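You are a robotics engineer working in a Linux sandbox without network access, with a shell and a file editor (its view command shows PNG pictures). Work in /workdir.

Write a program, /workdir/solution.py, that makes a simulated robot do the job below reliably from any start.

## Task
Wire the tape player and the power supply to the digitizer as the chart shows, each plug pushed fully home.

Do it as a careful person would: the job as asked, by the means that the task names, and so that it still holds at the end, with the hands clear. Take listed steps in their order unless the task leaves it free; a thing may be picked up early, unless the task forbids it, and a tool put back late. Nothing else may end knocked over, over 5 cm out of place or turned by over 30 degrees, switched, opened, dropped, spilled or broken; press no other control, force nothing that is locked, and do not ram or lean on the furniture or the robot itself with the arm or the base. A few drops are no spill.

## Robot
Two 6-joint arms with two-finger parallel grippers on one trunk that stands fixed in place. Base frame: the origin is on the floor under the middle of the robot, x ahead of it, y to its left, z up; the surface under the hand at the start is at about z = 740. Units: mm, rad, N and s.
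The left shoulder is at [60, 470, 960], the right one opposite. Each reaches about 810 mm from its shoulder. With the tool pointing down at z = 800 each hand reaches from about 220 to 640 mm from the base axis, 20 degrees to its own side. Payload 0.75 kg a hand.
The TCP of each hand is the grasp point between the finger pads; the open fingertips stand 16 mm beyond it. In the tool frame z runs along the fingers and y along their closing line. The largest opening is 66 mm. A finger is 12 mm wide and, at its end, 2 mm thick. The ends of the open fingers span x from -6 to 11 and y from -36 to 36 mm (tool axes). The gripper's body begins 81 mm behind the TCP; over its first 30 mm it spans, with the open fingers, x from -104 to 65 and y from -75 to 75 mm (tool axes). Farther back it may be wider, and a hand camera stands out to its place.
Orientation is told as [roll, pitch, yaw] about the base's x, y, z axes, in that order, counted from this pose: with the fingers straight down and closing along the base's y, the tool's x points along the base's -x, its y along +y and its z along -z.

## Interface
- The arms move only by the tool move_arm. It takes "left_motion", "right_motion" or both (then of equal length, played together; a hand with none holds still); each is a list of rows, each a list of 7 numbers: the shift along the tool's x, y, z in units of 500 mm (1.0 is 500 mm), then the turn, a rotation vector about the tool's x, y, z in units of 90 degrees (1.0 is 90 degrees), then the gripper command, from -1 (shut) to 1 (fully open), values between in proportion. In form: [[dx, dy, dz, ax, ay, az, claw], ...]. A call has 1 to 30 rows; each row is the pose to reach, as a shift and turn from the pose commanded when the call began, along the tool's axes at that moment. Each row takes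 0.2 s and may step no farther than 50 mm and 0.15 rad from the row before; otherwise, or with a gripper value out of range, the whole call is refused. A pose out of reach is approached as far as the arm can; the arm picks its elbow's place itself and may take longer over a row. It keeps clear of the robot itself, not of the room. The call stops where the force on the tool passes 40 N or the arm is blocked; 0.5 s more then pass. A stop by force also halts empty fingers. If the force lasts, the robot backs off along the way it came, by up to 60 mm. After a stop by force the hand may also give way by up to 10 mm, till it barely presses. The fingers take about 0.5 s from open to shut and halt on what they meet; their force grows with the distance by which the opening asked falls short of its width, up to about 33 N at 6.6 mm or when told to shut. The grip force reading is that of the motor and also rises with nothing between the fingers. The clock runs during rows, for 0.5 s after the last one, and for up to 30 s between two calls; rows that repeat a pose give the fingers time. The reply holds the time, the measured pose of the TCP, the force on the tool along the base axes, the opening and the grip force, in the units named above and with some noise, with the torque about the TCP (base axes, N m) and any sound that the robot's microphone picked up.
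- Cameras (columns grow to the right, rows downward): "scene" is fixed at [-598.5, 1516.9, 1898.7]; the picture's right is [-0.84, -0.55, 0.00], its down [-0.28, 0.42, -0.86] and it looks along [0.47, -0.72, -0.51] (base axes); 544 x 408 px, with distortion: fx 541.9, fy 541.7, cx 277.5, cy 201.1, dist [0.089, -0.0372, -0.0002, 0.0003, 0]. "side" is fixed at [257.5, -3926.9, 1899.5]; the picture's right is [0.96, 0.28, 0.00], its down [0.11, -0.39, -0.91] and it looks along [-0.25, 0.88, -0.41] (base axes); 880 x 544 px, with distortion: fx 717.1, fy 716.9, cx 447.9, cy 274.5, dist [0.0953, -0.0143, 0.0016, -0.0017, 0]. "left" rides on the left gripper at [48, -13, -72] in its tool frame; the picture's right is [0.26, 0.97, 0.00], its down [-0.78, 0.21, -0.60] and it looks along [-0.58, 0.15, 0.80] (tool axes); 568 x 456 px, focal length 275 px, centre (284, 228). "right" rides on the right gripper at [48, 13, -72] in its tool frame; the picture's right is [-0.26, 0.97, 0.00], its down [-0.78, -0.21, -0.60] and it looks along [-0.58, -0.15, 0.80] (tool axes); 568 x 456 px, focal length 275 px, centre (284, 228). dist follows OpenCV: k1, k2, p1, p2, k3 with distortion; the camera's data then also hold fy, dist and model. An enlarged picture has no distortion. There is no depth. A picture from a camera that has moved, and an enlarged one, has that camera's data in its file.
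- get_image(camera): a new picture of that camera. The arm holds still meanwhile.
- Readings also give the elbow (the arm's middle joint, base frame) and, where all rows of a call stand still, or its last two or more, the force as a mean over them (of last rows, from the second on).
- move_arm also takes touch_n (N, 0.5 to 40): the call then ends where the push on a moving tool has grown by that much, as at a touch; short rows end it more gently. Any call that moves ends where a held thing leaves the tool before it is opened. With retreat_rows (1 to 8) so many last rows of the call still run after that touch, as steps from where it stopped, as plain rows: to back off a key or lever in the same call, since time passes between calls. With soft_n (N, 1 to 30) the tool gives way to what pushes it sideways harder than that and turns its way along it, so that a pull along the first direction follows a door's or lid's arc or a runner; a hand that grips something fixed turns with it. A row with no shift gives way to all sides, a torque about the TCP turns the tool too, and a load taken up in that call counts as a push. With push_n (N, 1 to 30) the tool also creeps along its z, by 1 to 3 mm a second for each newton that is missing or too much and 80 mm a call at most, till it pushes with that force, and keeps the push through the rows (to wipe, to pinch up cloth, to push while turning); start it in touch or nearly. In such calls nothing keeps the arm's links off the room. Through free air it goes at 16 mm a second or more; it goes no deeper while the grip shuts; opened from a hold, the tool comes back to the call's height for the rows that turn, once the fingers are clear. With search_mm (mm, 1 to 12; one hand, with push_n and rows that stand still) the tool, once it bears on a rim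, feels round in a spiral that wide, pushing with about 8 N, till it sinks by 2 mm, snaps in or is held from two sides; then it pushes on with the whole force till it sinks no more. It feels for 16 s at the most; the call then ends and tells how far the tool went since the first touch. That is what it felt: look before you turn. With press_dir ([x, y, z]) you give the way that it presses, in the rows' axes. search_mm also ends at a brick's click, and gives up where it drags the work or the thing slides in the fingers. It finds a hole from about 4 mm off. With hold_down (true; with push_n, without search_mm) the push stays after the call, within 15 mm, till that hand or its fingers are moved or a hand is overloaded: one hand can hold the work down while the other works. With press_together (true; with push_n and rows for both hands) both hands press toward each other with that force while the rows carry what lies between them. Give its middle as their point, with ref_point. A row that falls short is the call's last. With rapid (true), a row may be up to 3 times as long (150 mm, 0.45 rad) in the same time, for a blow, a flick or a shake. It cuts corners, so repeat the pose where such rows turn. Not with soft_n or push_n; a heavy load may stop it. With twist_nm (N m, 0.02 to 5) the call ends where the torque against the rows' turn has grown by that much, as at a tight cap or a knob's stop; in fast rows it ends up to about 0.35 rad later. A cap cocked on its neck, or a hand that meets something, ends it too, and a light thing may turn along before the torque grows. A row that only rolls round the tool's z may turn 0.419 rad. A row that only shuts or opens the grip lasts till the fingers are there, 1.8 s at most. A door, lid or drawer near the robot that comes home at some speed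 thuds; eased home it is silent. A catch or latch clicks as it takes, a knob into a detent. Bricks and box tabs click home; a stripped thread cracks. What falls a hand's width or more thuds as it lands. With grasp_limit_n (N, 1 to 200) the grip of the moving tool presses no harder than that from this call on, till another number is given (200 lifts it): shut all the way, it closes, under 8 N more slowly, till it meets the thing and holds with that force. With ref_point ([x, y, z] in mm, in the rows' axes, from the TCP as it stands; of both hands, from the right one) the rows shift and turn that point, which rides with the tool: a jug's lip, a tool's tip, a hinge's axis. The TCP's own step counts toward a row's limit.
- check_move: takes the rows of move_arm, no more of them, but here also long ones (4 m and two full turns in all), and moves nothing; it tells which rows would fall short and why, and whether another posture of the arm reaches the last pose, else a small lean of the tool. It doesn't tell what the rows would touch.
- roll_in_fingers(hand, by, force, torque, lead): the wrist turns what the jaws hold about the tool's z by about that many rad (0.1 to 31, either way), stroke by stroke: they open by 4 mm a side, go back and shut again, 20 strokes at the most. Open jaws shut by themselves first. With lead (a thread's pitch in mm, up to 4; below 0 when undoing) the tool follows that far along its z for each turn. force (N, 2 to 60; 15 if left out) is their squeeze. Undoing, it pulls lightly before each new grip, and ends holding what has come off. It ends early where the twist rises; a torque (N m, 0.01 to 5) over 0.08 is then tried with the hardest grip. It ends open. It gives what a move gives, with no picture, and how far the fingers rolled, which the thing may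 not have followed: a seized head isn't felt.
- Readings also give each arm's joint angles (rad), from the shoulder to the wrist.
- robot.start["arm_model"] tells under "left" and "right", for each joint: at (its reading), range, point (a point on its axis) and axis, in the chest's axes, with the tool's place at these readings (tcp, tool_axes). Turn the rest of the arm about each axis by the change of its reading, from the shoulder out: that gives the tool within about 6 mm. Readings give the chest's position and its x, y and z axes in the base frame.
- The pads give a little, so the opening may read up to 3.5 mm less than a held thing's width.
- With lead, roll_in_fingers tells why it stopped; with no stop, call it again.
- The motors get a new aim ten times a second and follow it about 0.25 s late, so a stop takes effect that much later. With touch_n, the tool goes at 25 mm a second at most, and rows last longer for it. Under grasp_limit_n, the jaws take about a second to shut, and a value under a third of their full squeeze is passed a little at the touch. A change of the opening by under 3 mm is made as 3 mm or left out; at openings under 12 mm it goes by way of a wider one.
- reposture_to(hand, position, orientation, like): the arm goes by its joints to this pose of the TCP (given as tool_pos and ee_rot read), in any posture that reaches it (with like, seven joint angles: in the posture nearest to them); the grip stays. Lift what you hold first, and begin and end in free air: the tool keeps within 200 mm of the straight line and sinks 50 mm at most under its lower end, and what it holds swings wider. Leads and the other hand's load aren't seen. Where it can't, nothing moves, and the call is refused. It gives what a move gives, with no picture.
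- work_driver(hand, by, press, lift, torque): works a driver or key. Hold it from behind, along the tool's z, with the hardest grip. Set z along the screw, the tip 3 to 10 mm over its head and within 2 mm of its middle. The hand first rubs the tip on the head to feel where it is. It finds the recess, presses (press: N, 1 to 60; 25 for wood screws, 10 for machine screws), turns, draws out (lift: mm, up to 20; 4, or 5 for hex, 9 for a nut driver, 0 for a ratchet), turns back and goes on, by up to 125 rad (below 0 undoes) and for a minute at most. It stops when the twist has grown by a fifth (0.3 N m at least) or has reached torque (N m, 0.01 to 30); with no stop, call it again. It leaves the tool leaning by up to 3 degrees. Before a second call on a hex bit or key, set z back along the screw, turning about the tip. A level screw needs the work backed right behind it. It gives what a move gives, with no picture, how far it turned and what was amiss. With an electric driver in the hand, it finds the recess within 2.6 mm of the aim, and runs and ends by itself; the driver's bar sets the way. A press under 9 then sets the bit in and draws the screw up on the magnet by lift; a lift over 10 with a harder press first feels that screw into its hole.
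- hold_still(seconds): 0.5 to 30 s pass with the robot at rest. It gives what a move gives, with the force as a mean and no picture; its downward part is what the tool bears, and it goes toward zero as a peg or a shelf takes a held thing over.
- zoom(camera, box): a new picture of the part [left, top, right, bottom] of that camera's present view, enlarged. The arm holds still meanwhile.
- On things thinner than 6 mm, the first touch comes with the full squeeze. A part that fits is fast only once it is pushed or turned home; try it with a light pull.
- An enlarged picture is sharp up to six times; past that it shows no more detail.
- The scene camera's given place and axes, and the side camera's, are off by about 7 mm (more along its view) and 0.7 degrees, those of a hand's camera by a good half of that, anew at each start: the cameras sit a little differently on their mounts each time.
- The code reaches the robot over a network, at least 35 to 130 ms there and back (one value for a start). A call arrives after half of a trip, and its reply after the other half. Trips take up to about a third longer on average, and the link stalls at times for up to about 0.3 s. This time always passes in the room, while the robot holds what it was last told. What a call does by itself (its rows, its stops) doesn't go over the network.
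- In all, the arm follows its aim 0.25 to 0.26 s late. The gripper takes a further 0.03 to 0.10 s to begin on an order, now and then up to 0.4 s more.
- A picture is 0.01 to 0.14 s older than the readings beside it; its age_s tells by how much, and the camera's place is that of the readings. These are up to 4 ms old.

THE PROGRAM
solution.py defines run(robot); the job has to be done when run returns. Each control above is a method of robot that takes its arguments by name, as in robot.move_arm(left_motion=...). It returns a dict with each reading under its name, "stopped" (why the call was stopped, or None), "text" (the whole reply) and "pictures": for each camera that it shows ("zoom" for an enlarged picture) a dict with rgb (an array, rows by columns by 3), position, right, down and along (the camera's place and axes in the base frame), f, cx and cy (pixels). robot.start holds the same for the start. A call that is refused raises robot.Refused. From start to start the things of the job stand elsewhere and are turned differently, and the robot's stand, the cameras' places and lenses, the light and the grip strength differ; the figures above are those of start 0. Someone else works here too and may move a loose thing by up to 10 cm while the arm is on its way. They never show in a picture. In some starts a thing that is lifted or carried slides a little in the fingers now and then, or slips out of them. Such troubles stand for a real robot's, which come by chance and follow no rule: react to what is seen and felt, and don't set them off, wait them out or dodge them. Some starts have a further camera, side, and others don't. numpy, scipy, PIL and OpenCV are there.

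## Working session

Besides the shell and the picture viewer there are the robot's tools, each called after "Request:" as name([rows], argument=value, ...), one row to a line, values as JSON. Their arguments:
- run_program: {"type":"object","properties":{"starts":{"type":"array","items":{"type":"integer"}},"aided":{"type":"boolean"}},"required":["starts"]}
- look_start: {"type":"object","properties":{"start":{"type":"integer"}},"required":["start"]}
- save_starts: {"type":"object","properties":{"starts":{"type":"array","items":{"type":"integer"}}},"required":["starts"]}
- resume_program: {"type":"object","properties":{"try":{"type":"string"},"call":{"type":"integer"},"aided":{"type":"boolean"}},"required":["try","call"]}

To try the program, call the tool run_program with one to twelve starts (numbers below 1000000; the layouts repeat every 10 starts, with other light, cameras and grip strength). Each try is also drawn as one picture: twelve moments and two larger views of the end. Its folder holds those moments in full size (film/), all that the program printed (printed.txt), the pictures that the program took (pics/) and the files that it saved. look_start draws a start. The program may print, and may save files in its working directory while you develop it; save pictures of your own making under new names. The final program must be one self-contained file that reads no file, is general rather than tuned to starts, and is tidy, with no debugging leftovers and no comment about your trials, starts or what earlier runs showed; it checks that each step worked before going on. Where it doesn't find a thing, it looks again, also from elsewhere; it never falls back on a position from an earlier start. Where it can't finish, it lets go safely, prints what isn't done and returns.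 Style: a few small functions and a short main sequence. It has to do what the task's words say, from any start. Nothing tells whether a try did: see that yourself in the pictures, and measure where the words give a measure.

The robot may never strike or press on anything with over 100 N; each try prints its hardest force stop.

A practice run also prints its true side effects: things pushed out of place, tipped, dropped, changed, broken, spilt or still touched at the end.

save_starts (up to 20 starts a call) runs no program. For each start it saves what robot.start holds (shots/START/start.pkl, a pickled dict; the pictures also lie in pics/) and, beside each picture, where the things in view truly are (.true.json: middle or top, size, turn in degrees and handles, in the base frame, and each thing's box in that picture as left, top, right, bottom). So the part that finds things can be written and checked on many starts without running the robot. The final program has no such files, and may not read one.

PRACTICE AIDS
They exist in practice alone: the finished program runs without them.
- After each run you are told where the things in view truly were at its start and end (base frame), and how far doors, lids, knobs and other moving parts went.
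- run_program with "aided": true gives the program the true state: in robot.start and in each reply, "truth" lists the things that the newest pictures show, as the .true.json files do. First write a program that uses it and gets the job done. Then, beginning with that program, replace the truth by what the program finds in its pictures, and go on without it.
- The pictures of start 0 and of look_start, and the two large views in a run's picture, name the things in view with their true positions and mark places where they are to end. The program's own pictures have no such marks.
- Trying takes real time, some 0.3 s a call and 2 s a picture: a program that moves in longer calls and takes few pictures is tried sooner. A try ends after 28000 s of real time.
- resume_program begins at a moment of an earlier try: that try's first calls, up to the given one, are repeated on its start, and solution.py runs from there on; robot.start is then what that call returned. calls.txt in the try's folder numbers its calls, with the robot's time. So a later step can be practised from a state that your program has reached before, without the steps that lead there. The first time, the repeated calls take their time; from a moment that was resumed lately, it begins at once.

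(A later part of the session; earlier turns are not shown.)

View /workdir/tmp/m0.png

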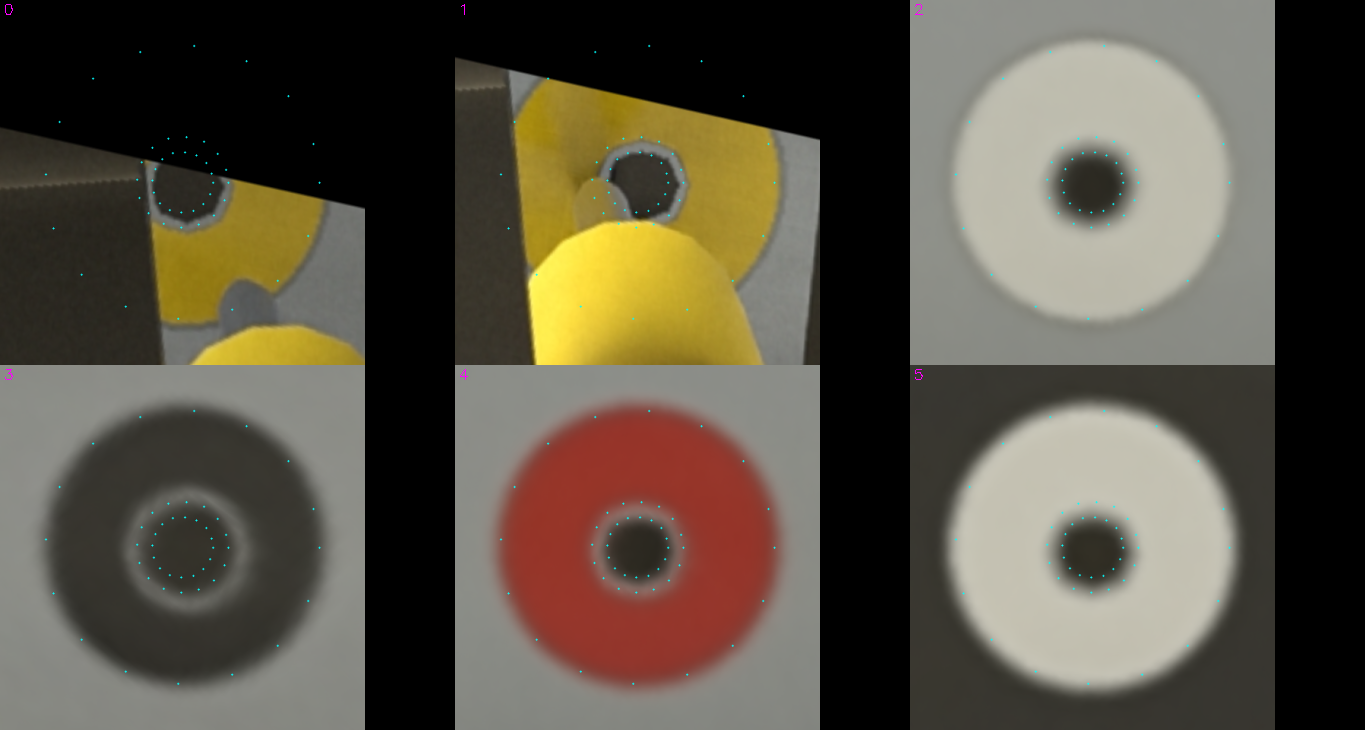

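```bash
cd /workdir && ls -la . src dev runs && cat src/a_base.py
```

```text
.:
total 84
drwxr-xr-x 10 agent agent  4096 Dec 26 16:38 .
drwxr-xr-x 22 root  root   4096 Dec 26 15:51 ..
drwxr-xr-x  2 agent agent  4096 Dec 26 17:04 __pycache__
drwxr-xr-x  2 agent agent  4096 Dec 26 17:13 dev
drwxr-xr-x  2 agent agent  4096 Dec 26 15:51 pics
drwxr-xr-x 23 agent agent  4096 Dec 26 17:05 runs
drwxr-xr-x 22 agent agent  4096 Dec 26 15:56 shots
-rw-r--r--  1 agent agent 39995 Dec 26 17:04 solution.py
drwxr-xr-x  2 agent agent  4096 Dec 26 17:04 src
drwxr-xr-x  3 agent agent  4096 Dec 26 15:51 start0
drwxr-xr-x  2 agent agent  4096 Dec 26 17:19 tmp

dev:
total 108
drwxr-xr-x  2 agent agent 4096 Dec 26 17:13 .
drwxr-xr-x 10 agent agent 4096 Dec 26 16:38 ..
-rw-r--r--  1 agent agent 1474 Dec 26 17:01 band.py
-rw-r--r--  1 agent agent 4414 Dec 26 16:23 base0.py
-rwxr-xr-x  1 agent agent  197 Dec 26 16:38 build.sh
-rw-r--r--  1 agent agent 1101 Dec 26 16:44 cal1.py
-rw-r--r--  1 agent agent 2935 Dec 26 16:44 cal2.py
-rw-r--r--  1 agent agent 1548 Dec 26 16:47 carve.py
-rw-r--r--  1 agent agent 2349 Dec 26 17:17 det1.py
-rw-r--r--  1 agent agent 1585 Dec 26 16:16 fitarm.py
-rw-r--r--  1 agent agent  995 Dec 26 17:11 fits.py
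-rw-r--r--  1 agent agent 1311 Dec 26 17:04 hook.py
-rw-r--r--  1 agent agent  871 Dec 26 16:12 idq.py
-rw-r--r--  1 agent agent  866 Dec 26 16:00 mont.py
-rw-r--r--  1 agent agent 1854 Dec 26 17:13 off.py
-rw-r--r--  1 agent agent 1167 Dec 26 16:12 plot.py
-rw-r--r--  1 agent agent 2078 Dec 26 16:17 rect.py
-rw-r--r--  1 agent agent 4311 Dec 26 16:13 sfm.py
-rw-r--r--  1 agent agent  516 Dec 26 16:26 stiff.py
-rw-r--r--  1 agent agent  760 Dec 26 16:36 t1.py
-rw-r--r--  1 agent agent 1420 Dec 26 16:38 x1.py
-rw-r--r--  1 agent agent 1983 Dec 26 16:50 x2.py
-rw-r--r--  1 agent agent  775 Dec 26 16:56 x3.py
-rw-r--r--  1 agent agent 4825 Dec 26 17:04 x4.py

runs:
total 92
drwxr-xr-x 23 agent agent 4096 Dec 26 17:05 .
drwxr-xr-x 10 agent agent 4096 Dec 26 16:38 ..
drwxr-xr-x  4 agent agent 4096 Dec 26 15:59 002_start0
drwxr-xr-x  4 agent agent 4096 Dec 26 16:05 003_start0
drwxr-xr-x  4 agent agent 4096 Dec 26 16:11 004_start0
drwxr-xr-x  4 agent agent 4096 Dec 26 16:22 005_start0
drwxr-xr-x  4 agent agent 4096 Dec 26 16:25 006_start0
drwxr-xr-x  4 agent agent 4096 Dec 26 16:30 007_start0
drwxr-xr-x  4 agent agent 4096 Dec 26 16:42 008_start0
drwxr-xr-x  4 agent agent 4096 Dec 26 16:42 008_start1
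drwxr-xr-x  4 agent agent 4096 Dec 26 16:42 008_start2
drwxr-xr-x  4 agent agent 4096 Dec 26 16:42 008_start3
drwxr-xr-x  4 agent agent 4096 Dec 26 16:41 008_start4
drwxr-xr-x  4 agent agent 4096 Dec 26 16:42 008_start5
drwxr-xr-x  4 agent agent 4096 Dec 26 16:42 008_start6
drwxr-xr-x  4 agent agent 4096 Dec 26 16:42 008_start7
drwxr-xr-x  4 agent agent 4096 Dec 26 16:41 008_start8
drwxr-xr-x  4 agent agent 4096 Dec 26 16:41 008_start9
drwxr-xr-x  4 agent agent 4096 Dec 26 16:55 009_start0
drwxr-xr-x  4 agent agent 4096 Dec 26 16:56 009_start3
drwxr-xr-x  4 agent agent 4096 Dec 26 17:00 010_start17
drwxr-xr-x  4 agent agent 4096 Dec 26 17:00 010_start3
drwxr-xr-x  4 agent agent 4096 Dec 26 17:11 011_start0

src:
total 52
drwxr-xr-x  2 agent agent  4096 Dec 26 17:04 .
drwxr-xr-x 10 agent agent  4096 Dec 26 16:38 ..
-rw-r--r--  1 agent agent 10361 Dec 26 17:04 a_base.py
-rw-r--r--  1 agent agent  7150 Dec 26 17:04 b_vision.py
-rw-r--r--  1 agent agent  7527 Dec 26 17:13 c_boxes.py
-rw-r--r--  1 agent agent  7406 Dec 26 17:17 d_plugs.py
-rw-r--r--  1 agent agent  6366 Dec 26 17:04 f_cell.py
"""Wire the tape player and the power supply to the digitizer as the chart shows.

The arms first calibrate their joints and cameras on the boxes. Each plug is then found,
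gripped, measured in the fingers, lined up with its jack by eye, pushed home and checked.
Lengths are in mm, angles in rad, and poses are 4 x 4 matrices in the base frame.
"""
import itertools

import cv2
import numpy as np
from scipy.spatial.transform import Rotation

DEG = np.pi / 180
UP = np.array([0., 0., 1.])


class Trouble(Exception):
    """A step did not work and has to be done over."""


# ---------------------------------------------------------------- poses

def pose(position=(0, 0, 0), turn=(0, 0, 0)):
    """The pose with this position and rotation vector."""
    T = np.eye(4)
    T[:3, :3], T[:3, 3] = cv2.Rodrigues(np.array(turn, float))[0], position
    return T


def pose_of_axes(position, axes):
    return pose(position, Rotation.from_matrix(np.transpose(axes)).as_rotvec())


def inv(T):
    return np.linalg.inv(T)


def carry(T, points):
    return points @ T[:3, :3].T + T[:3, 3]


def twist(T):
    """Position and rotation vector of a pose, as six numbers."""
    return np.r_[T[:3, 3], Rotation.from_matrix(T[:3, :3]).as_rotvec()]


def moved(T, step):
    """The pose after a shift and turn along its own axes."""
    return T @ pose(step[:3], step[3:])


def adjoint(T):
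    """Maps small steps along the axes of T to the frame that T is given in."""
    R = T[:3, :3]
    return np.block([[R, np.cross(T[:3, 3], R.T).T], [0 * R, R]])


def level(position, yaw):
    """An upright frame whose x axis has this heading."""
    return pose(position, UP * yaw)


def heading(v):
    return np.arctan2(v[1], v[0])


def wrap(angle):
    return (angle + np.pi) % (2 * np.pi) - np.pi


def unit(v):
    return v / np.maximum(np.linalg.norm(v, axis=-1, keepdims=True), 1e-9)


def hand(position, yaw, pitch=0., roll=0.):
    """A tool pose: fingers down, leaning by pitch toward the heading yaw."""
    return level(position, yaw) @ pose(turn=(roll, 0, 0)) @ pose(turn=(0, np.pi - pitch, 0))


def raised(T, dz):
    return pose(UP * dz) @ T


def spread(mm, degrees):
    """Standard deviations for the six numbers of a twist."""
    return np.r_[np.ones(3) * mm, np.ones(3) * degrees * DEG]


# ---------------------------------------------------------------- arms

JOINTS = [0, 1, 3, 4, 5, 6]
OPENING = 66.
ARM_PLAY = np.r_[np.array([1, 1, 1, 1.5, 1.5, 2.5]) * DEG, spread((2.5, 2.5, 6), .4)]
STILL = np.array([.5, .5, .7, 1.2, 1.2, 2.5]) / 1000
STIFFNESS = np.array([150, 265, 310, 53, 190, 50]) * 1000


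class Arm:
    """One arm with its calibration: the tilt of its stand, joint offsets and the camera's mount."""

    def __init__(self, robot, side):
        start, model = robot.start, robot.start["arm_model"][side]
        chest = np.array(start["chest position"])
        self.robot, self.side, self.reply = robot, side, start
        self.home = np.array(model["at"])[JOINTS]
        self.limits = np.array(model["range"])[JOINTS]
        self.points = np.array(model["point"])[JOINTS] + chest
        self.axes = unit(np.array(model["axis"])[JOINTS])
        self.home_tool = pose_of_axes(model["tcp"] + chest, model["tool_axes"])
        self.shoulder = self.points[1]
        self.stand, self.offset, self.sag = np.eye(4), np.zeros(6), np.zeros(6)
        self.aim = self.joint_readings()
        self.given_mount = inv(self.tool_reading()) @ camera_reading(start["pictures"][side])
        self.mount = self.given_mount
        self.opening = OPENING

    def chain(self, q):
        """Tool pose, a point on each joint's axis, and the Jacobian in the tool's axes."""
        T, points, axes = self.stand, [], []
        for point, axis, angle in zip(self.points, self.axes, q - self.home):
            points.append(carry(T, point))
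            axes.append(T[:3, :3] @ axis)
            joint = pose(turn=axis * angle)
            joint[:3, 3] = point - joint[:3, :3] @ point
            T = T @ joint
        T = T @ self.home_tool
        points, axes, R = np.array(points), np.array(axes), T[:3, :3]
        return T, points, np.hstack([np.cross(axes, T[:3, 3] - points) @ R, axes @ R]).T

    def tool_at(self, q):
        return self.chain(q)[0]

    def solve(self, target, q=None):
        """Joint angles for a tool pose, with the elbow up; None if it is out of reach."""
        if q is None:
            azimuth = heading(target[:3, 3] - 200 * target[:3, 2] - self.shoulder)
            here = heading(self.home_tool[:3, 3] - self.shoulder)
            roll = wrap(heading(np.cross(target[:3, 1], UP)) - azimuth)
            q = np.array([self.home[0] + self.axes[0, 2] * wrap(azimuth - here), .4, 1.5, 0, 1.1,
                          roll * np.sign(self.axes[5, 2])])
        scale = np.array([1, 1, 1, 200, 200, 200])
        for _ in range(40):
            T, _, J = self.chain(q)
            error, J = twist(inv(T) @ target) * scale, J * scale[:, None]
            if np.abs(error).max() < .01:
                return q
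            step = np.linalg.solve(J.T @ J + 4 * np.eye(6), J.T @ error)
            q = q + step * min(1, .4 / np.abs(step).max())
        return None

    def read(self, name):
        return np.array(self.reply[f"{self.side}_{name}"])

    def tool_reading(self):
        turn = Rotation.from_euler("xyz", self.read("ee_rot")).as_rotvec()
        return self.stand @ pose(self.read("tool_pos"), turn) @ pose(turn=(0, np.pi, 0))

    def joint_readings(self):
        """The joint readings, freed of their rounding by the finer reading of the tool."""
        rounded = self.read("joint angles")[JOINTS]
        T, _, J = self.chain(rounded)
        J = J / spread(.1, .05)[:, None]
        error = twist(inv(T) @ self.tool_reading()) / spread(.1, .05)
        return rounded + np.linalg.solve(J.T @ J + np.eye(6) / .0005 ** 2, J.T @ error)

    def joints(self):
        return self.joint_readings() + self.offset

    def tool(self):
        return self.tool_at(self.joints())

    def send(self, path, **options):
        """Command these joint angles, a row each. False if the arm fell short."""
        units = np.r_[[500] * 3, [np.pi / 2] * 3]
        for i in range(0, len(path), 30):
            start = inv(self.tool_at(self.aim))
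            rows = [np.r_[twist(start @ self.tool_at(q - self.offset)) / units, 2 * self.opening / OPENING - 1].tolist()
                    for q in path[i:i + 30]]
            self.reply = self.robot.move_arm(**{f"{self.side}_motion": rows}, **options)
            if self.reply["stopped"] or "out of reach" in self.reply["text"]:
                self.aim = self.joint_readings()
                return False
            self.aim = path[i:i + 30][-1] - self.offset
        return True

    def follow(self, postures, stride=40., settle=2, **options):
        """Command a smooth way through these joint angles, at most stride mm a row."""
        corners = np.array([self.aim + self.offset, *postures])
        fine = np.vstack([corners[:1]] + [np.linspace(a, b, 9)[1:] for a, b in zip(corners, corners[1:])])
        tools = [self.tool_at(q) for q in fine]
        steps = [twist(inv(a) @ b).reshape(2, 3) for a, b in zip(tools, tools[1:])]
        length = np.r_[0, np.cumsum((np.linalg.norm(steps, axis=2) / (stride, .13)).max(axis=1) + 1e-6)]
        times = np.linspace(0, 1, int(1.5 * length[-1]) + 2)[1:]
        way = np.r_[3 * times ** 2 - 2 * times ** 3, [1] * settle] * length[-1]
        return self.send(np.transpose([np.interp(way, length, angles) for angles in fine.T]), **options)

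    def friction(self, q):
        """Middle and half width of the band by which the command can lead the joints at rest."""
        joints = self.chain(q)[1]
        reach = np.linalg.norm((joints[4] - joints[1])[:2])
        return (self.sag + np.array([0, 8 - .069 * reach, -6, 0, 0, 0]) / 1000,
                np.array([2.3, 7 + .028 * reach, 4.5, 2, 2.7, 2.2]) / 1000)

    def move(self, postures, force=(0, 0, 0), **options):
        """Go through these joint angles, leading by what friction and a force on the tool take."""
        before, path = self.joints(), []
        for a, b in zip([before, *postures], postures):
            way = np.where(np.abs(b - a) > STILL, np.sign(b - a), 0)
            middle, band = self.friction(b)
            path += [a + middle + way * band, b + middle + way * band]
        T, _, J = self.chain(b)
        path[-1] = path[-1] + (force @ T[:3, :3]) @ J[:3] / STIFFNESS
        arrived = self.follow(path, **options)
        if arrived and not np.any(force):
            self.sag = self.sag + .4 * np.abs(way) * np.clip(b - self.joints(), -.008, .008)
        return arrived

    def settle(self, target, point, tolerance, tries=6):
        """Bring the tool to a pose, till this point of it is off by less than the tolerance."""
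        q = self.solve(target, self.joints())
        if q is None:
            raise Trouble(f"the {self.side} arm can't reach")
        for _ in range(tries):
            error = carry(self.tool(), point) - carry(target, point)
            if np.linalg.norm(error / tolerance) < 1:
                return True
            self.move([q], stride=10)
        return np.linalg.norm((carry(self.tool(), point) - carry(target, point)) / tolerance) < 1

    def reposture(self, q):
        """Let the robot find its own way to these joint angles."""
        T = inv(self.stand) @ self.tool_at(q - self.offset)
        turn = Rotation.from_matrix((T @ pose(turn=(0, np.pi, 0)))[:3, :3]).as_euler("xyz")
        self.reply = self.robot.reposture_to(hand=self.side, position=T[:3, 3].tolist(), orientation=turn.tolist(),
                                             like=np.insert(q - self.offset, 2, 0).tolist())
        self.aim = self.joint_readings() if self.reply["stopped"] else q - self.offset

    def look(self, box=None):
        """A picture from the hand's camera, enlarged if a box is given."""
        if box is None:
            picture = self.robot.get_image(camera=self.side)["pictures"][self.side]
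        else:
            picture = self.robot.zoom(camera=self.side, box=[int(v) for v in box])["pictures"]["zoom"]
        return View(self, picture)


def camera_reading(picture):
    return pose_of_axes(picture["position"], [picture[k] for k in ("right", "down", "along")])
```

```bash
cd /workdir && cat src/b_vision.py src/c_boxes.py
```

```text
# ---------------------------------------------------------------- pictures

# Sections of a finger in the tool frame: z, least and most x, least and most y outward from its pad.
FINGER = [(15, -2, 8.3, .5, 2), (-30, -18, 15, 4.7, 25), (-42, -23, 21, 5.7, 36), (-62, -30, 24, 7, 40)]
FINGER_PIECES = np.array([[(x, y, z) for z, *sides in pair for x in sides[:2] for y in sides[2:]]
                          for pair in zip(FINGER, FINGER[1:])])


class View:
    """A picture of a hand camera with the joint readings at which it was taken."""

    def __init__(self, arm, picture):
        self.arm, self.rgb, self.f = arm, picture["rgb"], picture["f"]
        self.centre = np.array([picture["cx"], picture["cy"]]) - .5
        self.size = np.array(self.rgb.shape[1::-1])
        self.width = float(arm.read("grip_width"))
        self.q = arm.joint_readings()
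        q = arm.solve(arm.stand @ camera_reading(picture) @ inv(arm.given_mount), self.q)
        if q is not None and np.abs(q - self.q).max() > .004:
            self.q = q
        lab = cv2.cvtColor(self.rgb.astype(np.float32) / 255, cv2.COLOR_RGB2Lab)
        self.lab = cv2.GaussianBlur(lab, (0, 0), .8)
        self.clear = self.finger_free(1.5)

    def tool(self):
        return self.arm.tool_at(self.q + self.arm.offset)

    def camera(self):
        return self.tool() @ self.arm.mount

    def pixels(self, points):
        """Pixels of points that are given in the camera's frame."""
        return self.centre + self.f * points[..., :2] / np.maximum(points[..., 2:], 1.)

    def project(self, points):
        return self.pixels(carry(inv(self.camera()), points))

    def on_level(self, pixels, z):
        """Where the rays through these pixels meet the height z."""
        camera = self.camera()
        rays = np.insert((pixels - self.centre) / self.f, 2, 1, axis=-1) @ camera[:3, :3].T
        return camera[:3, 3] + rays * (camera[2, 3] - z) / np.maximum(-rays[..., 2:], 1e-3)

    def cover(self, solids):
        """Mask of what these convex solids, given in the camera's frame, hide."""
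        mask = np.zeros(self.rgb.shape[:2], np.uint8)
        for points in solids:
            hull = cv2.convexHull(np.clip(self.pixels(points), -2e4, 2e4).astype(np.int32))
            cv2.fillConvexPoly(mask, hull, 1)
        return mask

    def finger_free(self, margin):
        fingers = [carry(inv(self.arm.mount), (piece + (0, self.width / 2, 0)) * (1, side, 1))
                   for piece in FINGER_PIECES for side in (-1, 1)]
        distance = cv2.distanceTransform(1 - self.cover(fingers), cv2.DIST_L2, 3)
        return (distance > margin * self.f / 90).astype(np.uint8)


def sample(image, pixels, how=cv2.INTER_LINEAR):
    """Values of an image at these pixels; zero outside of it."""
    grid = pixels.reshape(len(pixels), -1, 2).astype(np.float32)
    return cv2.remap(image, grid, None, how).reshape(pixels.shape[:-1] + image.shape[2:])


def find_edges(view, pixels, normals, reach):
    """For each pixel, how far along its normal the best edge lies, and how steep that is."""
    steps = np.arange(-np.ceil(reach) - 1, np.ceil(reach) + 1.1, .5)
    beside = np.array([-1.2, 0, 1.2])[:, None] * (normals[:, None, ::-1] * (1, -1))
    grid = (pixels[:, None] + steps[:, None] * normals[:, None])[:, :, None] + beside[:, None]
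    profile = sample(view.lab, np.clip(grid, 0, view.size - 1)).mean(axis=2)
    slope = np.linalg.norm(profile[:, 2:] - profile[:, :-2], axis=2)
    peak = (slope[:, 1:-1] >= slope[:, :-2]) & (slope[:, 1:-1] >= slope[:, 2:])
    k = np.argmax(np.sqrt(slope[:, 1:-1]) * peak * np.exp(-(steps[2:-2] / reach) ** 2), axis=1)
    left, top, right = (slope[np.arange(len(k)), k + i] for i in range(3))
    fine = np.clip(.25 * (right - left) / np.maximum(2 * top - left - right, 1e-6), -.25, .25)
    return steps[k + 2] + fine, top * peak.any(axis=1)


class Fit:
    """The pose of a thing in a view, from the edges of its outline.

    outline(eye) gives the edge points that show from there, with their directions and how
    true each is (mm). The pose stays near the guess by the standard deviations in play.
    """

    def __init__(self, view, outline, guess, play, reach, clear=None):
        clear = view.clear if clear is None else clear
        first = inv(view.camera()) @ guess
        self.view, self.relative = view, first
        self.info, self.count, self.quality = np.zeros((6, 6)), 0, 0.
        blur = max(1., view.f / 500)
        for width in np.geomspace(max(reach, 2 * blur), 2 * blur, 7).tolist() + [2 * blur] * 2:
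            points, tangents, slack = outline(inv(self.relative)[:3, 3])
            seen = carry(self.relative, points)
            keep = (seen[:, 2] > 30) & (np.abs(view.pixels(seen) - view.size / 2) < view.size / 2 - 4).all(axis=1)
            if keep.sum() > 5:
                keep &= sample(clear, view.pixels(seen), cv2.INTER_NEAREST) > 0
            if keep.sum() <= 5:
                self.info, self.count, self.quality = np.zeros((6, 6)), 0, 0.
                return
            points, tangents, slack, seen = points[keep], tangents[keep], slack[keep], seen[keep]
            pixels, scale = view.pixels(seen), view.f / seen[:, 2]
            along = unit(view.pixels(carry(self.relative, points + .1 * tangents)) - pixels)
            normals = along[:, ::-1] * (1, -1)
            offset, steep = find_edges(view, pixels, normals, width)
            push = np.c_[normals, -(normals * seen[:, :2]).sum(axis=1) / seen[:, 2]] * scale[:, None]
            push = push @ self.relative[:3, :3]
            J = np.hstack([push, np.cross(points, push)])
            noise = np.hypot(.4 * blur, slack * scale)
            step, tolerance = np.zeros(6), np.maximum(noise, width / 4)
            pull = twist(inv(self.relative) @ first) / play ** 2
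            for _ in range(4):
                miss = (offset - J @ step) / tolerance
                weight = np.clip(steep - 1, 0, 3) / 3 / (1 + miss ** 2) ** 2 / noise ** 2
                self.info = J.T @ (J * weight[:, None])
                step = np.linalg.solve(self.info + np.diag(play ** -2.), J.T @ (weight * offset) + pull)
            self.relative = moved(self.relative, step)
            self.good = (np.abs(offset - J @ step) < 1.6 * noise) & (steep > 1.5)
            self.points, self.count, self.quality = points, int(self.good.sum()), self.good.mean()

    def pose(self):
        return self.view.camera() @ self.relative

    def whitener(self, floor):
        """W such that W @ twist is the error in standard deviations, with at least this floor."""
        info = self.info - self.info @ np.linalg.solve(self.info + np.diag(floor ** -2.), self.info)
        values, vectors = np.linalg.eigh(info * np.outer(floor, floor))
        return np.sqrt(np.maximum(values, 0))[:, None] * vectors.T / floor


def tints(rgb):
    """How red, yellow and blue each pixel is, whatever its brightness."""
    r, g, b = np.moveaxis(rgb.astype(np.float32), -1, 0)
    total = r + g + b + 30
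    return {"red": (r - np.maximum(g, b)) / total, "yellow": (np.minimum(r, g) - b) / total,
            "blue": (b - r) / total}


# ---------------------------------------------------------------- the boxes

TABLE, JACK_HEIGHT, JACK_RADIUS, FEET = 740., 45., 9.3, 6.


def segment(a, b, normals, slack, spacing=6.):
    """Rows of point, direction, the normals of the faces on both sides, and slack."""
    a, b = np.array(a, float), np.array(b, float)
    n = max(2, int(np.linalg.norm(b - a) / spacing))
    return [np.r_[a + (b - a) * (i + .5) / n, unit(b - a), normals[0], normals[1], slack] for i in range(n)]


class Box:
    """A device. Its frame lies on the table under the middle of its front, x pointing into it."""

    def __init__(self, name, size, jacks, panel=None):
        self.name, self.jacks, self.frame = name, jacks, None
        self.width, self.depth, self.height = size
        front, top, left = (-1, 0, 0), (0, 0, 1), (0, 1, 0)
        x0, x1, y, z = .5, self.depth - .5, self.width / 2 - .5, self.height - .5
        rows = segment((x0, -y, z), (x0, y, z), (front, top), .7)
        rows += segment((x1, -y, z), (x1, y, z), (top, top), .7)
        rows += segment((x0, -y, FEET), (x0, y, FEET), (front, front), 1.5, 12)
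        for s in (-1, 1):
            side = np.multiply(left, s)
            rows += segment((x0, s * y, z), (x1, s * y, z), (side, top), .7)
            rows += segment((x0, s * y, FEET), (x0, s * y, z), (side, front), .7)
        if panel:
            normal, corners = panel
            for a, b in zip(corners, np.roll(corners, 1, axis=0)):
                rows += segment(a + .08 * (b - a), b - .08 * (b - a), (normal, normal), .2, 5)
        for y, a in itertools.product(jacks.values(), np.arange(28) * np.pi / 14):
            rim = (0, y + JACK_RADIUS * np.cos(a), JACK_HEIGHT + JACK_RADIUS * np.sin(a))
            rows.append(np.r_[rim, 0, -np.sin(a), np.cos(a), front, front, .1])
        self.edges = np.array(rows)

    def outline(self, eye):
        rays = unit(eye - self.edges[:, :3])
        facing = np.maximum((rays * self.edges[:, 6:9]).sum(axis=1), (rays * self.edges[:, 9:12]).sum(axis=1))
        edges = self.edges[facing > .15]
        return edges[:, :3], edges[:, 3:6], edges[:, 12]

    def jack(self, colour):
        return self.frame @ pose((0, self.jacks[colour], JACK_HEIGHT))

    def fit_jack(self, view, colour, guess, play, reach, clear=None):
        """The fit of the whole box, told as the pose of one jack."""
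        origin = np.array([0, self.jacks[colour], JACK_HEIGHT])

        def outline(eye):
            points, tangents, slack = self.outline(eye + origin)
            return points - origin, tangents, slack
        return Fit(view, outline, guess, play, reach, clear)

    def corners(self, margin=0.):
        half = self.width / 2 + margin
        spans = (-margin, self.depth + margin), (-half, half), (0, self.height + margin)
        return carry(self.frame, np.array(list(itertools.product(*spans))))

    def distance(self, points):
        """How far these points are outside the box."""
        half = np.array([self.depth, self.width, self.height]) / 2
        beyond = np.abs(carry(inv(self.frame), points) - half * (1, 0, 1)) - half
        return np.linalg.norm(np.maximum(beyond, 0), axis=-1) + np.minimum(beyond.max(axis=-1), 0)


def make_boxes():
    label = np.array([(0, y, z) for y, z in ((50, 25), (151, 25), (151, 65), (50, 65))])
    display = np.array([(x, y, 75) for x, y in ((74, -48), (126.5, -48), (126.5, 48), (74, 48))])
    return (Box("tape player", (360, 250, 90), {"red": -30, "white": -75, "yellow": -120}, ((-1, 0, 0), label)),
            Box("digitizer", (240, 140, 75), {"yellow": 75, "white": 30, "red": -15, "black": -80}, (UP, display)),
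            Box("power supply", (110, 140, 75), {"black": 0}))


def find_discs(view, colour, z):
    """Places of the round patches of this colour that have the size of a jack."""
    mask = (cv2.GaussianBlur(tints(view.rgb)[colour], (0, 0), .7) > .17).astype(np.uint8)
    for contour in cv2.findContours(mask, cv2.RETR_EXTERNAL, cv2.CHAIN_APPROX_NONE)[0]:
        if len(contour) < 14:
            continue
        centre, axes, _ = cv2.fitEllipse(contour)
        place = view.on_level(np.array(centre), z)
        expected = 2 * JACK_RADIUS * view.f / carry(inv(view.camera()), place)[2]
        if .55 < max(axes) / expected < 1.6 and cv2.contourArea(contour) > .7 * axes[0] * axes[1]:
            yield place


def spot_by_jacks(view, boxes, table):
    """Fits of the boxes whose red and yellow jacks show in a view; needs no calibration."""
    fits, eye = {}, view.camera()[:3, 3]
    reds, yellows = (list(find_discs(view, colour, table + JACK_HEIGHT)) for colour in ("red", "yellow"))
    for red, yellow, box in itertools.product(reds, yellows, boxes):
        span = box.jacks["red"] - box.jacks["yellow"]
        scale = abs(span) / np.linalg.norm(red - yellow)
        middle, yaw = eye + scale * ((red + yellow) / 2 - eye), heading((red - yellow) / span) - np.pi / 2
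        if not .8 < scale < 1.25 or np.cos(yaw - heading(middle - eye)) < .3:
            continue
        to_frame = pose((0, -box.jacks["white"], -JACK_HEIGHT))
        for swing in np.array([0, -4, 4, -8, 8]) * DEG:
            axis = unit(np.cross(middle - eye, red - yellow))
            guess = pose(middle, axis * swing) @ level((0, 0, 0), yaw) @ to_frame
            fit = Fit(view, box.outline, guess, spread(15, 5), view.f / 35)
            if fit.quality > .55 and fit.count > max(70, fits[box].count if box in fits else 0):
                fits[box] = fit
    return fits


def calibrate(arms, sightings, table):
    """Adjust the arms' calibration, the boxes' frames and the table's height to all sightings."""
    boxes, pivot = list({box: 0 for box, _ in sightings}), pose((400, 0, TABLE))
    play = np.r_[np.tile(ARM_PLAY, 2), 10, .5 * DEG, .5 * DEG, np.tile([300, 300, 3], len(boxes))]
    whiteners = [fit.whitener(spread(.4, .1)) for _, fit in sightings]
    for tolerance in (1e3, 100, 30, 10, 5, 4, 4, 4, 4):
        state = [np.r_[arm.offset, twist(inv(arm.given_mount) @ arm.mount)] for arm in arms]
        state = np.r_[np.ravel(state), table - TABLE, twist(arms[0].stand)[3:5], np.zeros(3 * len(boxes))]
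        H, g, misses = np.diag(play ** -2), -state / play ** 2, []
        for (box, fit), W in zip(sightings, whiteners):
            arm, J = fit.view.arm, np.zeros((6, len(play)))
            a, b = 12 * arms.index(arm), 27 + 3 * boxes.index(box)
            J[:, a:a + 6] = adjoint(inv(arm.mount @ fit.relative)) @ arm.chain(fit.view.q + arm.offset)[2]
            J[:, a + 6:a + 12] = adjoint(inv(fit.relative))
            J[:, 25:27] = adjoint(inv(fit.pose()) @ pivot)[:, 3:5]
            J[2, 24] = J[0, b] = J[1, b + 1] = J[5, b + 2] = -1
            error, J = W @ twist(inv(fit.pose()) @ box.frame), W @ J
            weight = 1 / (1 + error @ error / tolerance ** 2)
            H, g = H + weight * J.T @ J, g + weight * J.T @ error
            misses.append(np.linalg.norm(error))
        step = np.linalg.solve(H, g)
        table += step[24]
        for arm, part in zip(arms, step[:24].reshape(2, 12)):
            arm.offset, arm.mount = arm.offset + part[:6], moved(arm.mount, part[6:])
            arm.stand = pivot @ pose(turn=(*step[25:27], 0)) @ inv(pivot) @ arm.stand
        for box, (x, y, yaw) in zip(boxes, step[27:].reshape(-1, 3)):
            box.frame = box.frame @ level((x, y, table - box.frame[2, 3]), yaw)
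    return table, np.array(misses)


def upright(T, z):
    return level((T[0, 3], T[1, 3], z), heading(T[:3, 0]))
```

```bash
cd /workdir && cat src/d_plugs.py src/f_cell.py
```

```text
# ---------------------------------------------------------------- the plugs

PLUG_RADIUS = 6.5
PLUG_BODY = [(0, PLUG_RADIUS), (-27, PLUG_RADIUS), (-28, 5.5), (-28, 4.3), (-38, 3.1), (-38, 2), (-46, 2)]
PHONO_PIN, BARREL_PIN = [(14, 0), (14, .6), (12, 1.6), (0, 1.6)], [(10, 0), (10, 1.3), (8.3, 2.75), (0, 2.75)]


class Plug:
    """A plug. Its frame lies in the middle of its body's front, with x along the pin."""

    def __init__(self, colour, frame):
        self.colour, self.frame = colour, frame
        self.profile = np.array((BARREL_PIN if colour == "black" else PHONO_PIN) + PLUG_BODY, float)
        self.pin = self.profile[0, 0]

    def outline(self, eye):
        """The silhouette: lines along the cones of the profile, and arcs of its rims."""
        rows, turns = [], np.linspace(0, 2 * np.pi, 36, endpoint=False)
        outward = np.c_[0 * turns, np.cos(turns), np.sin(turns)]
        sides = unit(np.diff(self.profile[:-2], axis=0))[:, ::-1] * (1, -1)
        for (x, r), (x1, r1), normal in zip(self.profile, self.profile[1:], sides):
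            cosine = (r * normal[1] + (x - eye[0]) * normal[0]) / max(normal[1] * np.hypot(*eye[1:]), 1e-6)
            for sign in (-1, 1) if abs(cosine) < 1 and x - x1 > 1.5 else ():
                turn = heading(eye[1:]) + sign * np.arccos(cosine)
                a, b = ((u, v * np.cos(turn), v * np.sin(turn)) for u, v in ((x, r), (x1, r1)))
                rows += [np.r_[row[:6], .25 if x > 0 else .1] for row in segment(a, b, (UP, UP), 0, 1.2)]
        for (x, r), before, after in zip(self.profile[1:], sides, sides[1:]):
            points = r * outward + (x, 0, 0)
            facing = [((eye - points) * (n[1] * outward + (n[0], 0, 0))).sum(axis=1) > 0 for n in (before, after)]
            rim = np.c_[points, np.cross((1, 0, 0), outward), np.full(len(turns), .25 if x > 0 else .1)]
            if before[0] * after[1] > before[1] * after[0]:
                rows += list(rim[facing[0] != facing[1]][::int(PLUG_RADIUS / r)])
        rows = np.array(rows)
        ray = rows[:, None, :3] + unit(eye - rows[:, :3])[:, None] * np.arange(1, 30, 1.5)[:, None]
        radius = np.interp(-ray[..., 0], -self.profile[:, 0], self.profile[:, 1], 0, 0)
        rows = rows[(np.hypot(ray[..., 1], ray[..., 2]) > radius - .15).all(axis=1)]
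        return rows[:, :3], rows[:, 3:6], rows[:, 6]

    def fit_in(self, view, guess, play, clear=None):
        """The best fit from near a guess; it is tried farther afield only if it is poor."""
        reach, best = 2 * view.f / np.linalg.norm(guess[:3, 3] - view.camera()[:3, 3]), None
        for shift in ((0, 0, 0), (-1, 0, 0), (1, 0, 0), (0, -1, 0), (0, 1, 0)):
            fit = Fit(view, self.outline, guess @ pose(shift * play[:3]), play, reach, clear)
            best = fit if best is None or fit.count > best.count else best
            if best.quality > .75:
                break
        return best

    def hull(self):
        turns = np.arange(12) * np.pi / 6
        return np.array([(x, r * np.cos(a), r * np.sin(a)) for x, r in self.profile for a in turns])


def patch(xs, ys):
    return np.array([(x, y, 0) for x in xs for y in ys], float)


def ramp(values, low, high):
    return np.clip((values - low) / (high - low), 0, 1)


# Patches in a plug's frame, and how much its colour there counts for or against a plug.
PLUG_PATTERN = [(patch(range(-25, -1, 3), (-4.5, 4.5)), .7), (patch(range(-50, -29, 2), (0,)), .3),
                (patch(range(-26, -1, 5), (-11, 11)), -.5), (patch(range(-44, -32, 3), (-7, 7)), -.3),
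                (patch(range(5, 13, 2), (-5.5, 5.5)), -.3), (patch((18, 22), range(-6, 7, 3)), -.6)]
PLANK = np.array(list(itertools.product((-100, 185), (-600, 600), (770, 837))), float)


def lead_colours(rgb, valid):
    """How much each pixel of a picture of the table has each lead's colour, from 0 to 1."""
    small, known = rgb[::4, ::4].copy(), valid[::4, ::4]
    small[~known] = np.median(small[known], axis=0) if known.any() else 0
    table = cv2.resize(cv2.medianBlur(small, 15), rgb.shape[1::-1])
    r, g, b = np.moveaxis(np.log((rgb + np.float32(4)) / (table + np.float32(4))), -1, 0)
    grey = ramp(b - r, .04, .13) * valid
    return {"black": np.maximum(grey * ramp(-g, 0, .25), ramp(-np.maximum(r, b), .8, 1.2) * valid),
            "yellow": ramp(g - b, .15, .5) * ramp(g - r, -.4, -.2) * valid,
            "white": grey * ramp(g, -.25, -.05),
            "red": ramp(r - g, .2, .5) * valid}


class Plan:
    """A view of the table redrawn as seen from above, one pixel a mm, sorted by the leads' colours."""

    def __init__(self, view, table, boxes):
        self.view, self.height = view, table + PLUG_RADIUS
        camera = view.camera()
        corners = view.on_level(view.size * np.array([(0, 0), (0, 1), (1, 0), (1, 1)]), self.height)[:, :2]
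        self.origin, end = np.clip([corners.min(axis=0), corners.max(axis=0)], camera[:2, 3] - 450, camera[:2, 3] + 450)
        x, y = np.meshgrid(*map(np.arange, self.origin, end + 8))
        self.points = np.dstack([x, y, 0 * x + self.height])
        seen = carry(inv(camera), self.points)
        pixels = np.clip(view.pixels(seen), -9, 9999)
        hidden = view.cover([carry(inv(camera), box.corners(3)) for box in boxes if box.frame is not None])
        self.valid = (sample(view.clear * (1 - hidden), pixels, cv2.INTER_NEAREST) > 0) & (seen[..., 2] > 30)
        above = camera[2, 3] - self.height
        self.valid &= np.linalg.norm(seen, axis=2) < 1.7 * above
        for z in PLANK[:2, 2]:
            self.valid &= x + (camera[0, 3] - x) * (z - self.height) / above > PLANK[-1, 0]
        self.rgb = sample(cv2.GaussianBlur(view.rgb, (0, 0), .3 + view.f / above / 3), pixels)
        self.colours = lead_colours(self.rgb, self.valid)

    def at(self, image, points):
        return sample(np.asarray(image, np.float32), points.reshape(-1, points.shape[-2], 3)[..., :2] - self.origin)

    def match(self, colour, middles, yaws):
        """How well a plug fits at each of these places and headings, from 0 to 1."""
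        scores = 0
        for pattern, weight in PLUG_PATTERN:
            image = np.where(self.valid, self.colours[colour], weight < 0) - np.float32(weight < 0)
            turned = [carry(level((0, 0, 0), yaw), pattern + (14, 0, 0)) for yaw in yaws]
            means = [self.at(image, middles[:, None] + points).mean(axis=1) for points in turned]
            scores = scores + weight * (np.array(means) + (weight < 0))
        return scores

    def plugs(self, colour):
        """The plugs of this colour that lie in view."""
        thick = cv2.blur(self.colours[colour], (9, 9)) > .6
        count, labels = cv2.connectedComponents(thick.astype(np.uint8))
        yaws, found = np.arange(0, 360, 6) * DEG, []
        for i in range(1, count):
            middles = self.points[labels == i]
            if not 25 < len(middles) < 2500:
                continue
            scores = self.match(colour, middles, yaws)
            k, j = np.unravel_index(scores.argmax(), scores.shape)
            if scores[k, j] < .55:
                continue
            plug = Plug(colour, level(middles[j], yaws[k]) @ pose((14, 0, 0)))
            fit = plug.fit_in(self.view, plug.frame, spread((3, 2, 2), (1, 4, 6)))
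            plug.frame, plug.fit, plug.score = fit.pose(), fit, scores[k, j]
            found.append(plug)
        return found


# ---------------------------------------------------------------- the work place

# Balls round the gripper's body and camera: x, y, z in the tool frame, radius.
HAND_BALLS = np.array([(0, -55, -97, 28), (0, 0, -97, 30), (0, 55, -97, 28), (-72, 0, -112, 36),
                       (52, 0, -76, 20), (0, 0, -150, 40), (0, 0, -50, 28)])
LOWER_VIEW = unit(np.array([0., -.4, 1.]))
LOWER_HALVES = [(0, 0, 284, 228), (284, 0, 568, 228)]


class Cell:
    """The robot and what it knows of the things before it."""

    def __init__(self, robot):
        self.robot, self.table = robot, TABLE
        self.arms = [Arm(robot, "left"), Arm(robot, "right")]
        self.boxes = self.player, self.digitizer, self.supply = make_boxes()

    def balls(self, arm, q):
        T, joints, _ = arm.chain(q)
        links = np.vstack([np.linspace(joints[1], joints[2], 6)[2:], np.linspace(joints[2], joints[4], 7)[1:]])
        return np.vstack([carry(T, HAND_BALLS[:, :3]), links]), np.r_[HAND_BALLS[:, 3], [45] * len(links)]

    def room(self, arm, q):
        """The least gap between the arm and the table, the boxes, the chart and the robot's plank."""
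        points, radii = self.balls(arm, q)
        gaps = [points[:, 2] - self.table, np.hypot(*np.maximum(points[:, [0, 2]] - PLANK_EDGE, 0).T)]
        gaps += [box.distance(points) for box in self.boxes if box.frame is not None]
        x, y, z = carry(inv(self.digitizer.frame), points).T
        gaps.append(np.max([165 + .25 * z - x, z - 300, y - 220], axis=0))
        return (np.min(gaps, axis=0) - radii).min()

    def posture(self, arm, target, gap=5.):
        """Joint angles for a tool pose if it is in easy reach and clear of things, else None."""
        q = arm.solve(target)
        if q is None or q[2] < .45 or q[4] < .4:
            return None
        inside = np.minimum(q - arm.limits[:, 0], arm.limits[:, 1] - q).min() > .08
        return q if inside and self.room(arm, q) > gap else None

    def way_room(self, arm, postures):
        return min(self.room(arm, q) for a, b in zip(postures, postures[1:]) for q in np.linspace(a, b, 8))

    def travel(self, arm, q, **options):
        """Go to these joint angles, by a higher way if the direct one is not free."""
        def lifted(q):
            up = arm.solve(raised(arm.tool_at(q), max(0, self.table + 150 - arm.tool_at(q)[2, 3])), q)
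            return q if up is None or up[2] < .3 else up

        def tucked(q):
            return np.r_[q[0], TUCKED, q[5]]
        a, b = lifted(arm.joints()), lifted(q)
        direct = self.digitizer.frame is None or self.way_room(arm, [a, b]) > min(25, self.room(arm, a) - 1, self.room(arm, b) - 1)
        arm.follow([a, b, q] if direct else [a, tucked(a), tucked(b), b, q], **options)
        if np.abs(arm.joints() - q).max() > .12:
            raise Trouble(f"the {arm.side} arm did not get through")

    def park(self, arm):
        rest = arm.solve(hand((250, 400 * np.sign(arm.shoulder[1]), 1070), 0))
        if np.abs(arm.joints() - rest).max() > .1:
            self.travel(arm, rest)
            arm.reposture(rest)

    def use(self, arm):
        self.park(self.arms[arm is self.arms[0]])
        return arm


TUCKED = (-.35, 1.9, 0, 1.3)
PLANK_EDGE = np.array([175., 835.])


def aimed(arm, point, distance, yaw, pitch, roll=0.):
    """The tool pose from which the camera has a point in the part of its view below the fingers."""
    T = hand((0, 0, 0), yaw, pitch, roll)
    return pose(point - carry(T @ arm.mount, distance * LOWER_VIEW)) @ T


def spot_boxes(cell):
    """First, rough frames of the tape player and the digitizer."""
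    wanted = [cell.player, cell.digitizer]
    for side, pitch, yaw in itertools.product((1, -1), (28, 12), (-20, -50, 10, 40)):
        arm = cell.use(cell.arms[side < 0])
        cell.travel(arm, arm.solve(hand((290, 70 * side, 1030), yaw * DEG, pitch * DEG)))
        for part in LOWER_HALVES + [(142, 60, 426, 288)]:
            for box, fit in spot_by_jacks(arm.look(part), wanted, cell.table).items():
                box.frame = upright(fit.pose(), cell.table)
        if all(box.frame is not None for box in wanted):
            return
    raise Trouble("the tape player and the digitizer were not both found")


def calibration_poses(cell, arm, count):
    """Poses that look at the jacks in such different postures that they tell most about the arm."""
    rng, options = np.random.default_rng(0), []
    for box in [cell.player, cell.digitizer] * 150:
        middle = box.jack("white")[:3, 3]
        yaw = heading(box.frame[:3, 0]) + rng.uniform(-70, 70) * DEG
        T = aimed(arm, middle, rng.uniform(200, 330), yaw, rng.uniform(0, 55) * DEG, rng.uniform(-35, 35) * DEG)
        faces = -unit(carry(inv(box.jack("white")), (T @ arm.mount)[:3, 3]))[0] > .55
        q = cell.posture(arm, T, 35) if faces and T[2, 3] > cell.table + 130 else None
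        if q is not None:
            to_jack = inv(box.jack("white")) @ T
            J = np.hstack([adjoint(to_jack) @ arm.chain(q)[2], adjoint(to_jack @ arm.mount), np.eye(6)[:, [0, 1, 5]]])
            options.append((q, J / spread(.6, .2)[:, None]))
    info, chosen = np.diag(np.r_[ARM_PLAY, 20, 20, .1] ** -2), []
    while options and len(chosen) < count:
        q, J = options.pop(np.argmax([np.linalg.slogdet(info + J.T @ J)[1] for _, J in options]))
        info += J.T @ J
        chosen.append(q)
    return sorted(chosen, key=lambda q: q[5])


def calibrate_arms(cell):
    wanted, views = [cell.player, cell.digitizer], []
    for arm in cell.arms:
        cell.use(arm)
        for q in calibration_poses(cell, arm, 8):
            cell.travel(arm, q)
            views += [arm.look(), arm.look((142, 0, 426, 228))]
    sightings = [item for view in views for item in spot_by_jacks(view, wanted, cell.table).items()]
    cell.table, misses = calibrate(cell.arms, sightings, cell.table)
    fits = [(box, Fit(view, box.outline, box.frame, spread(3, 1), 4)) for view in views for box in wanted]
    sightings = [(box, fit) for box, fit in fits if fit.count > 50 and fit.quality > .6]
    cell.table, misses = calibrate(cell.arms, sightings, cell.table)
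    note("calibration", len(sightings), np.median(misses), misses.max(), cell.table, twist(cell.arms[0].stand)[3:5] / DEG, [(a.offset / DEG, twist(inv(a.given_mount) @ a.mount) / spread(1, 1)) for a in cell.arms])
```

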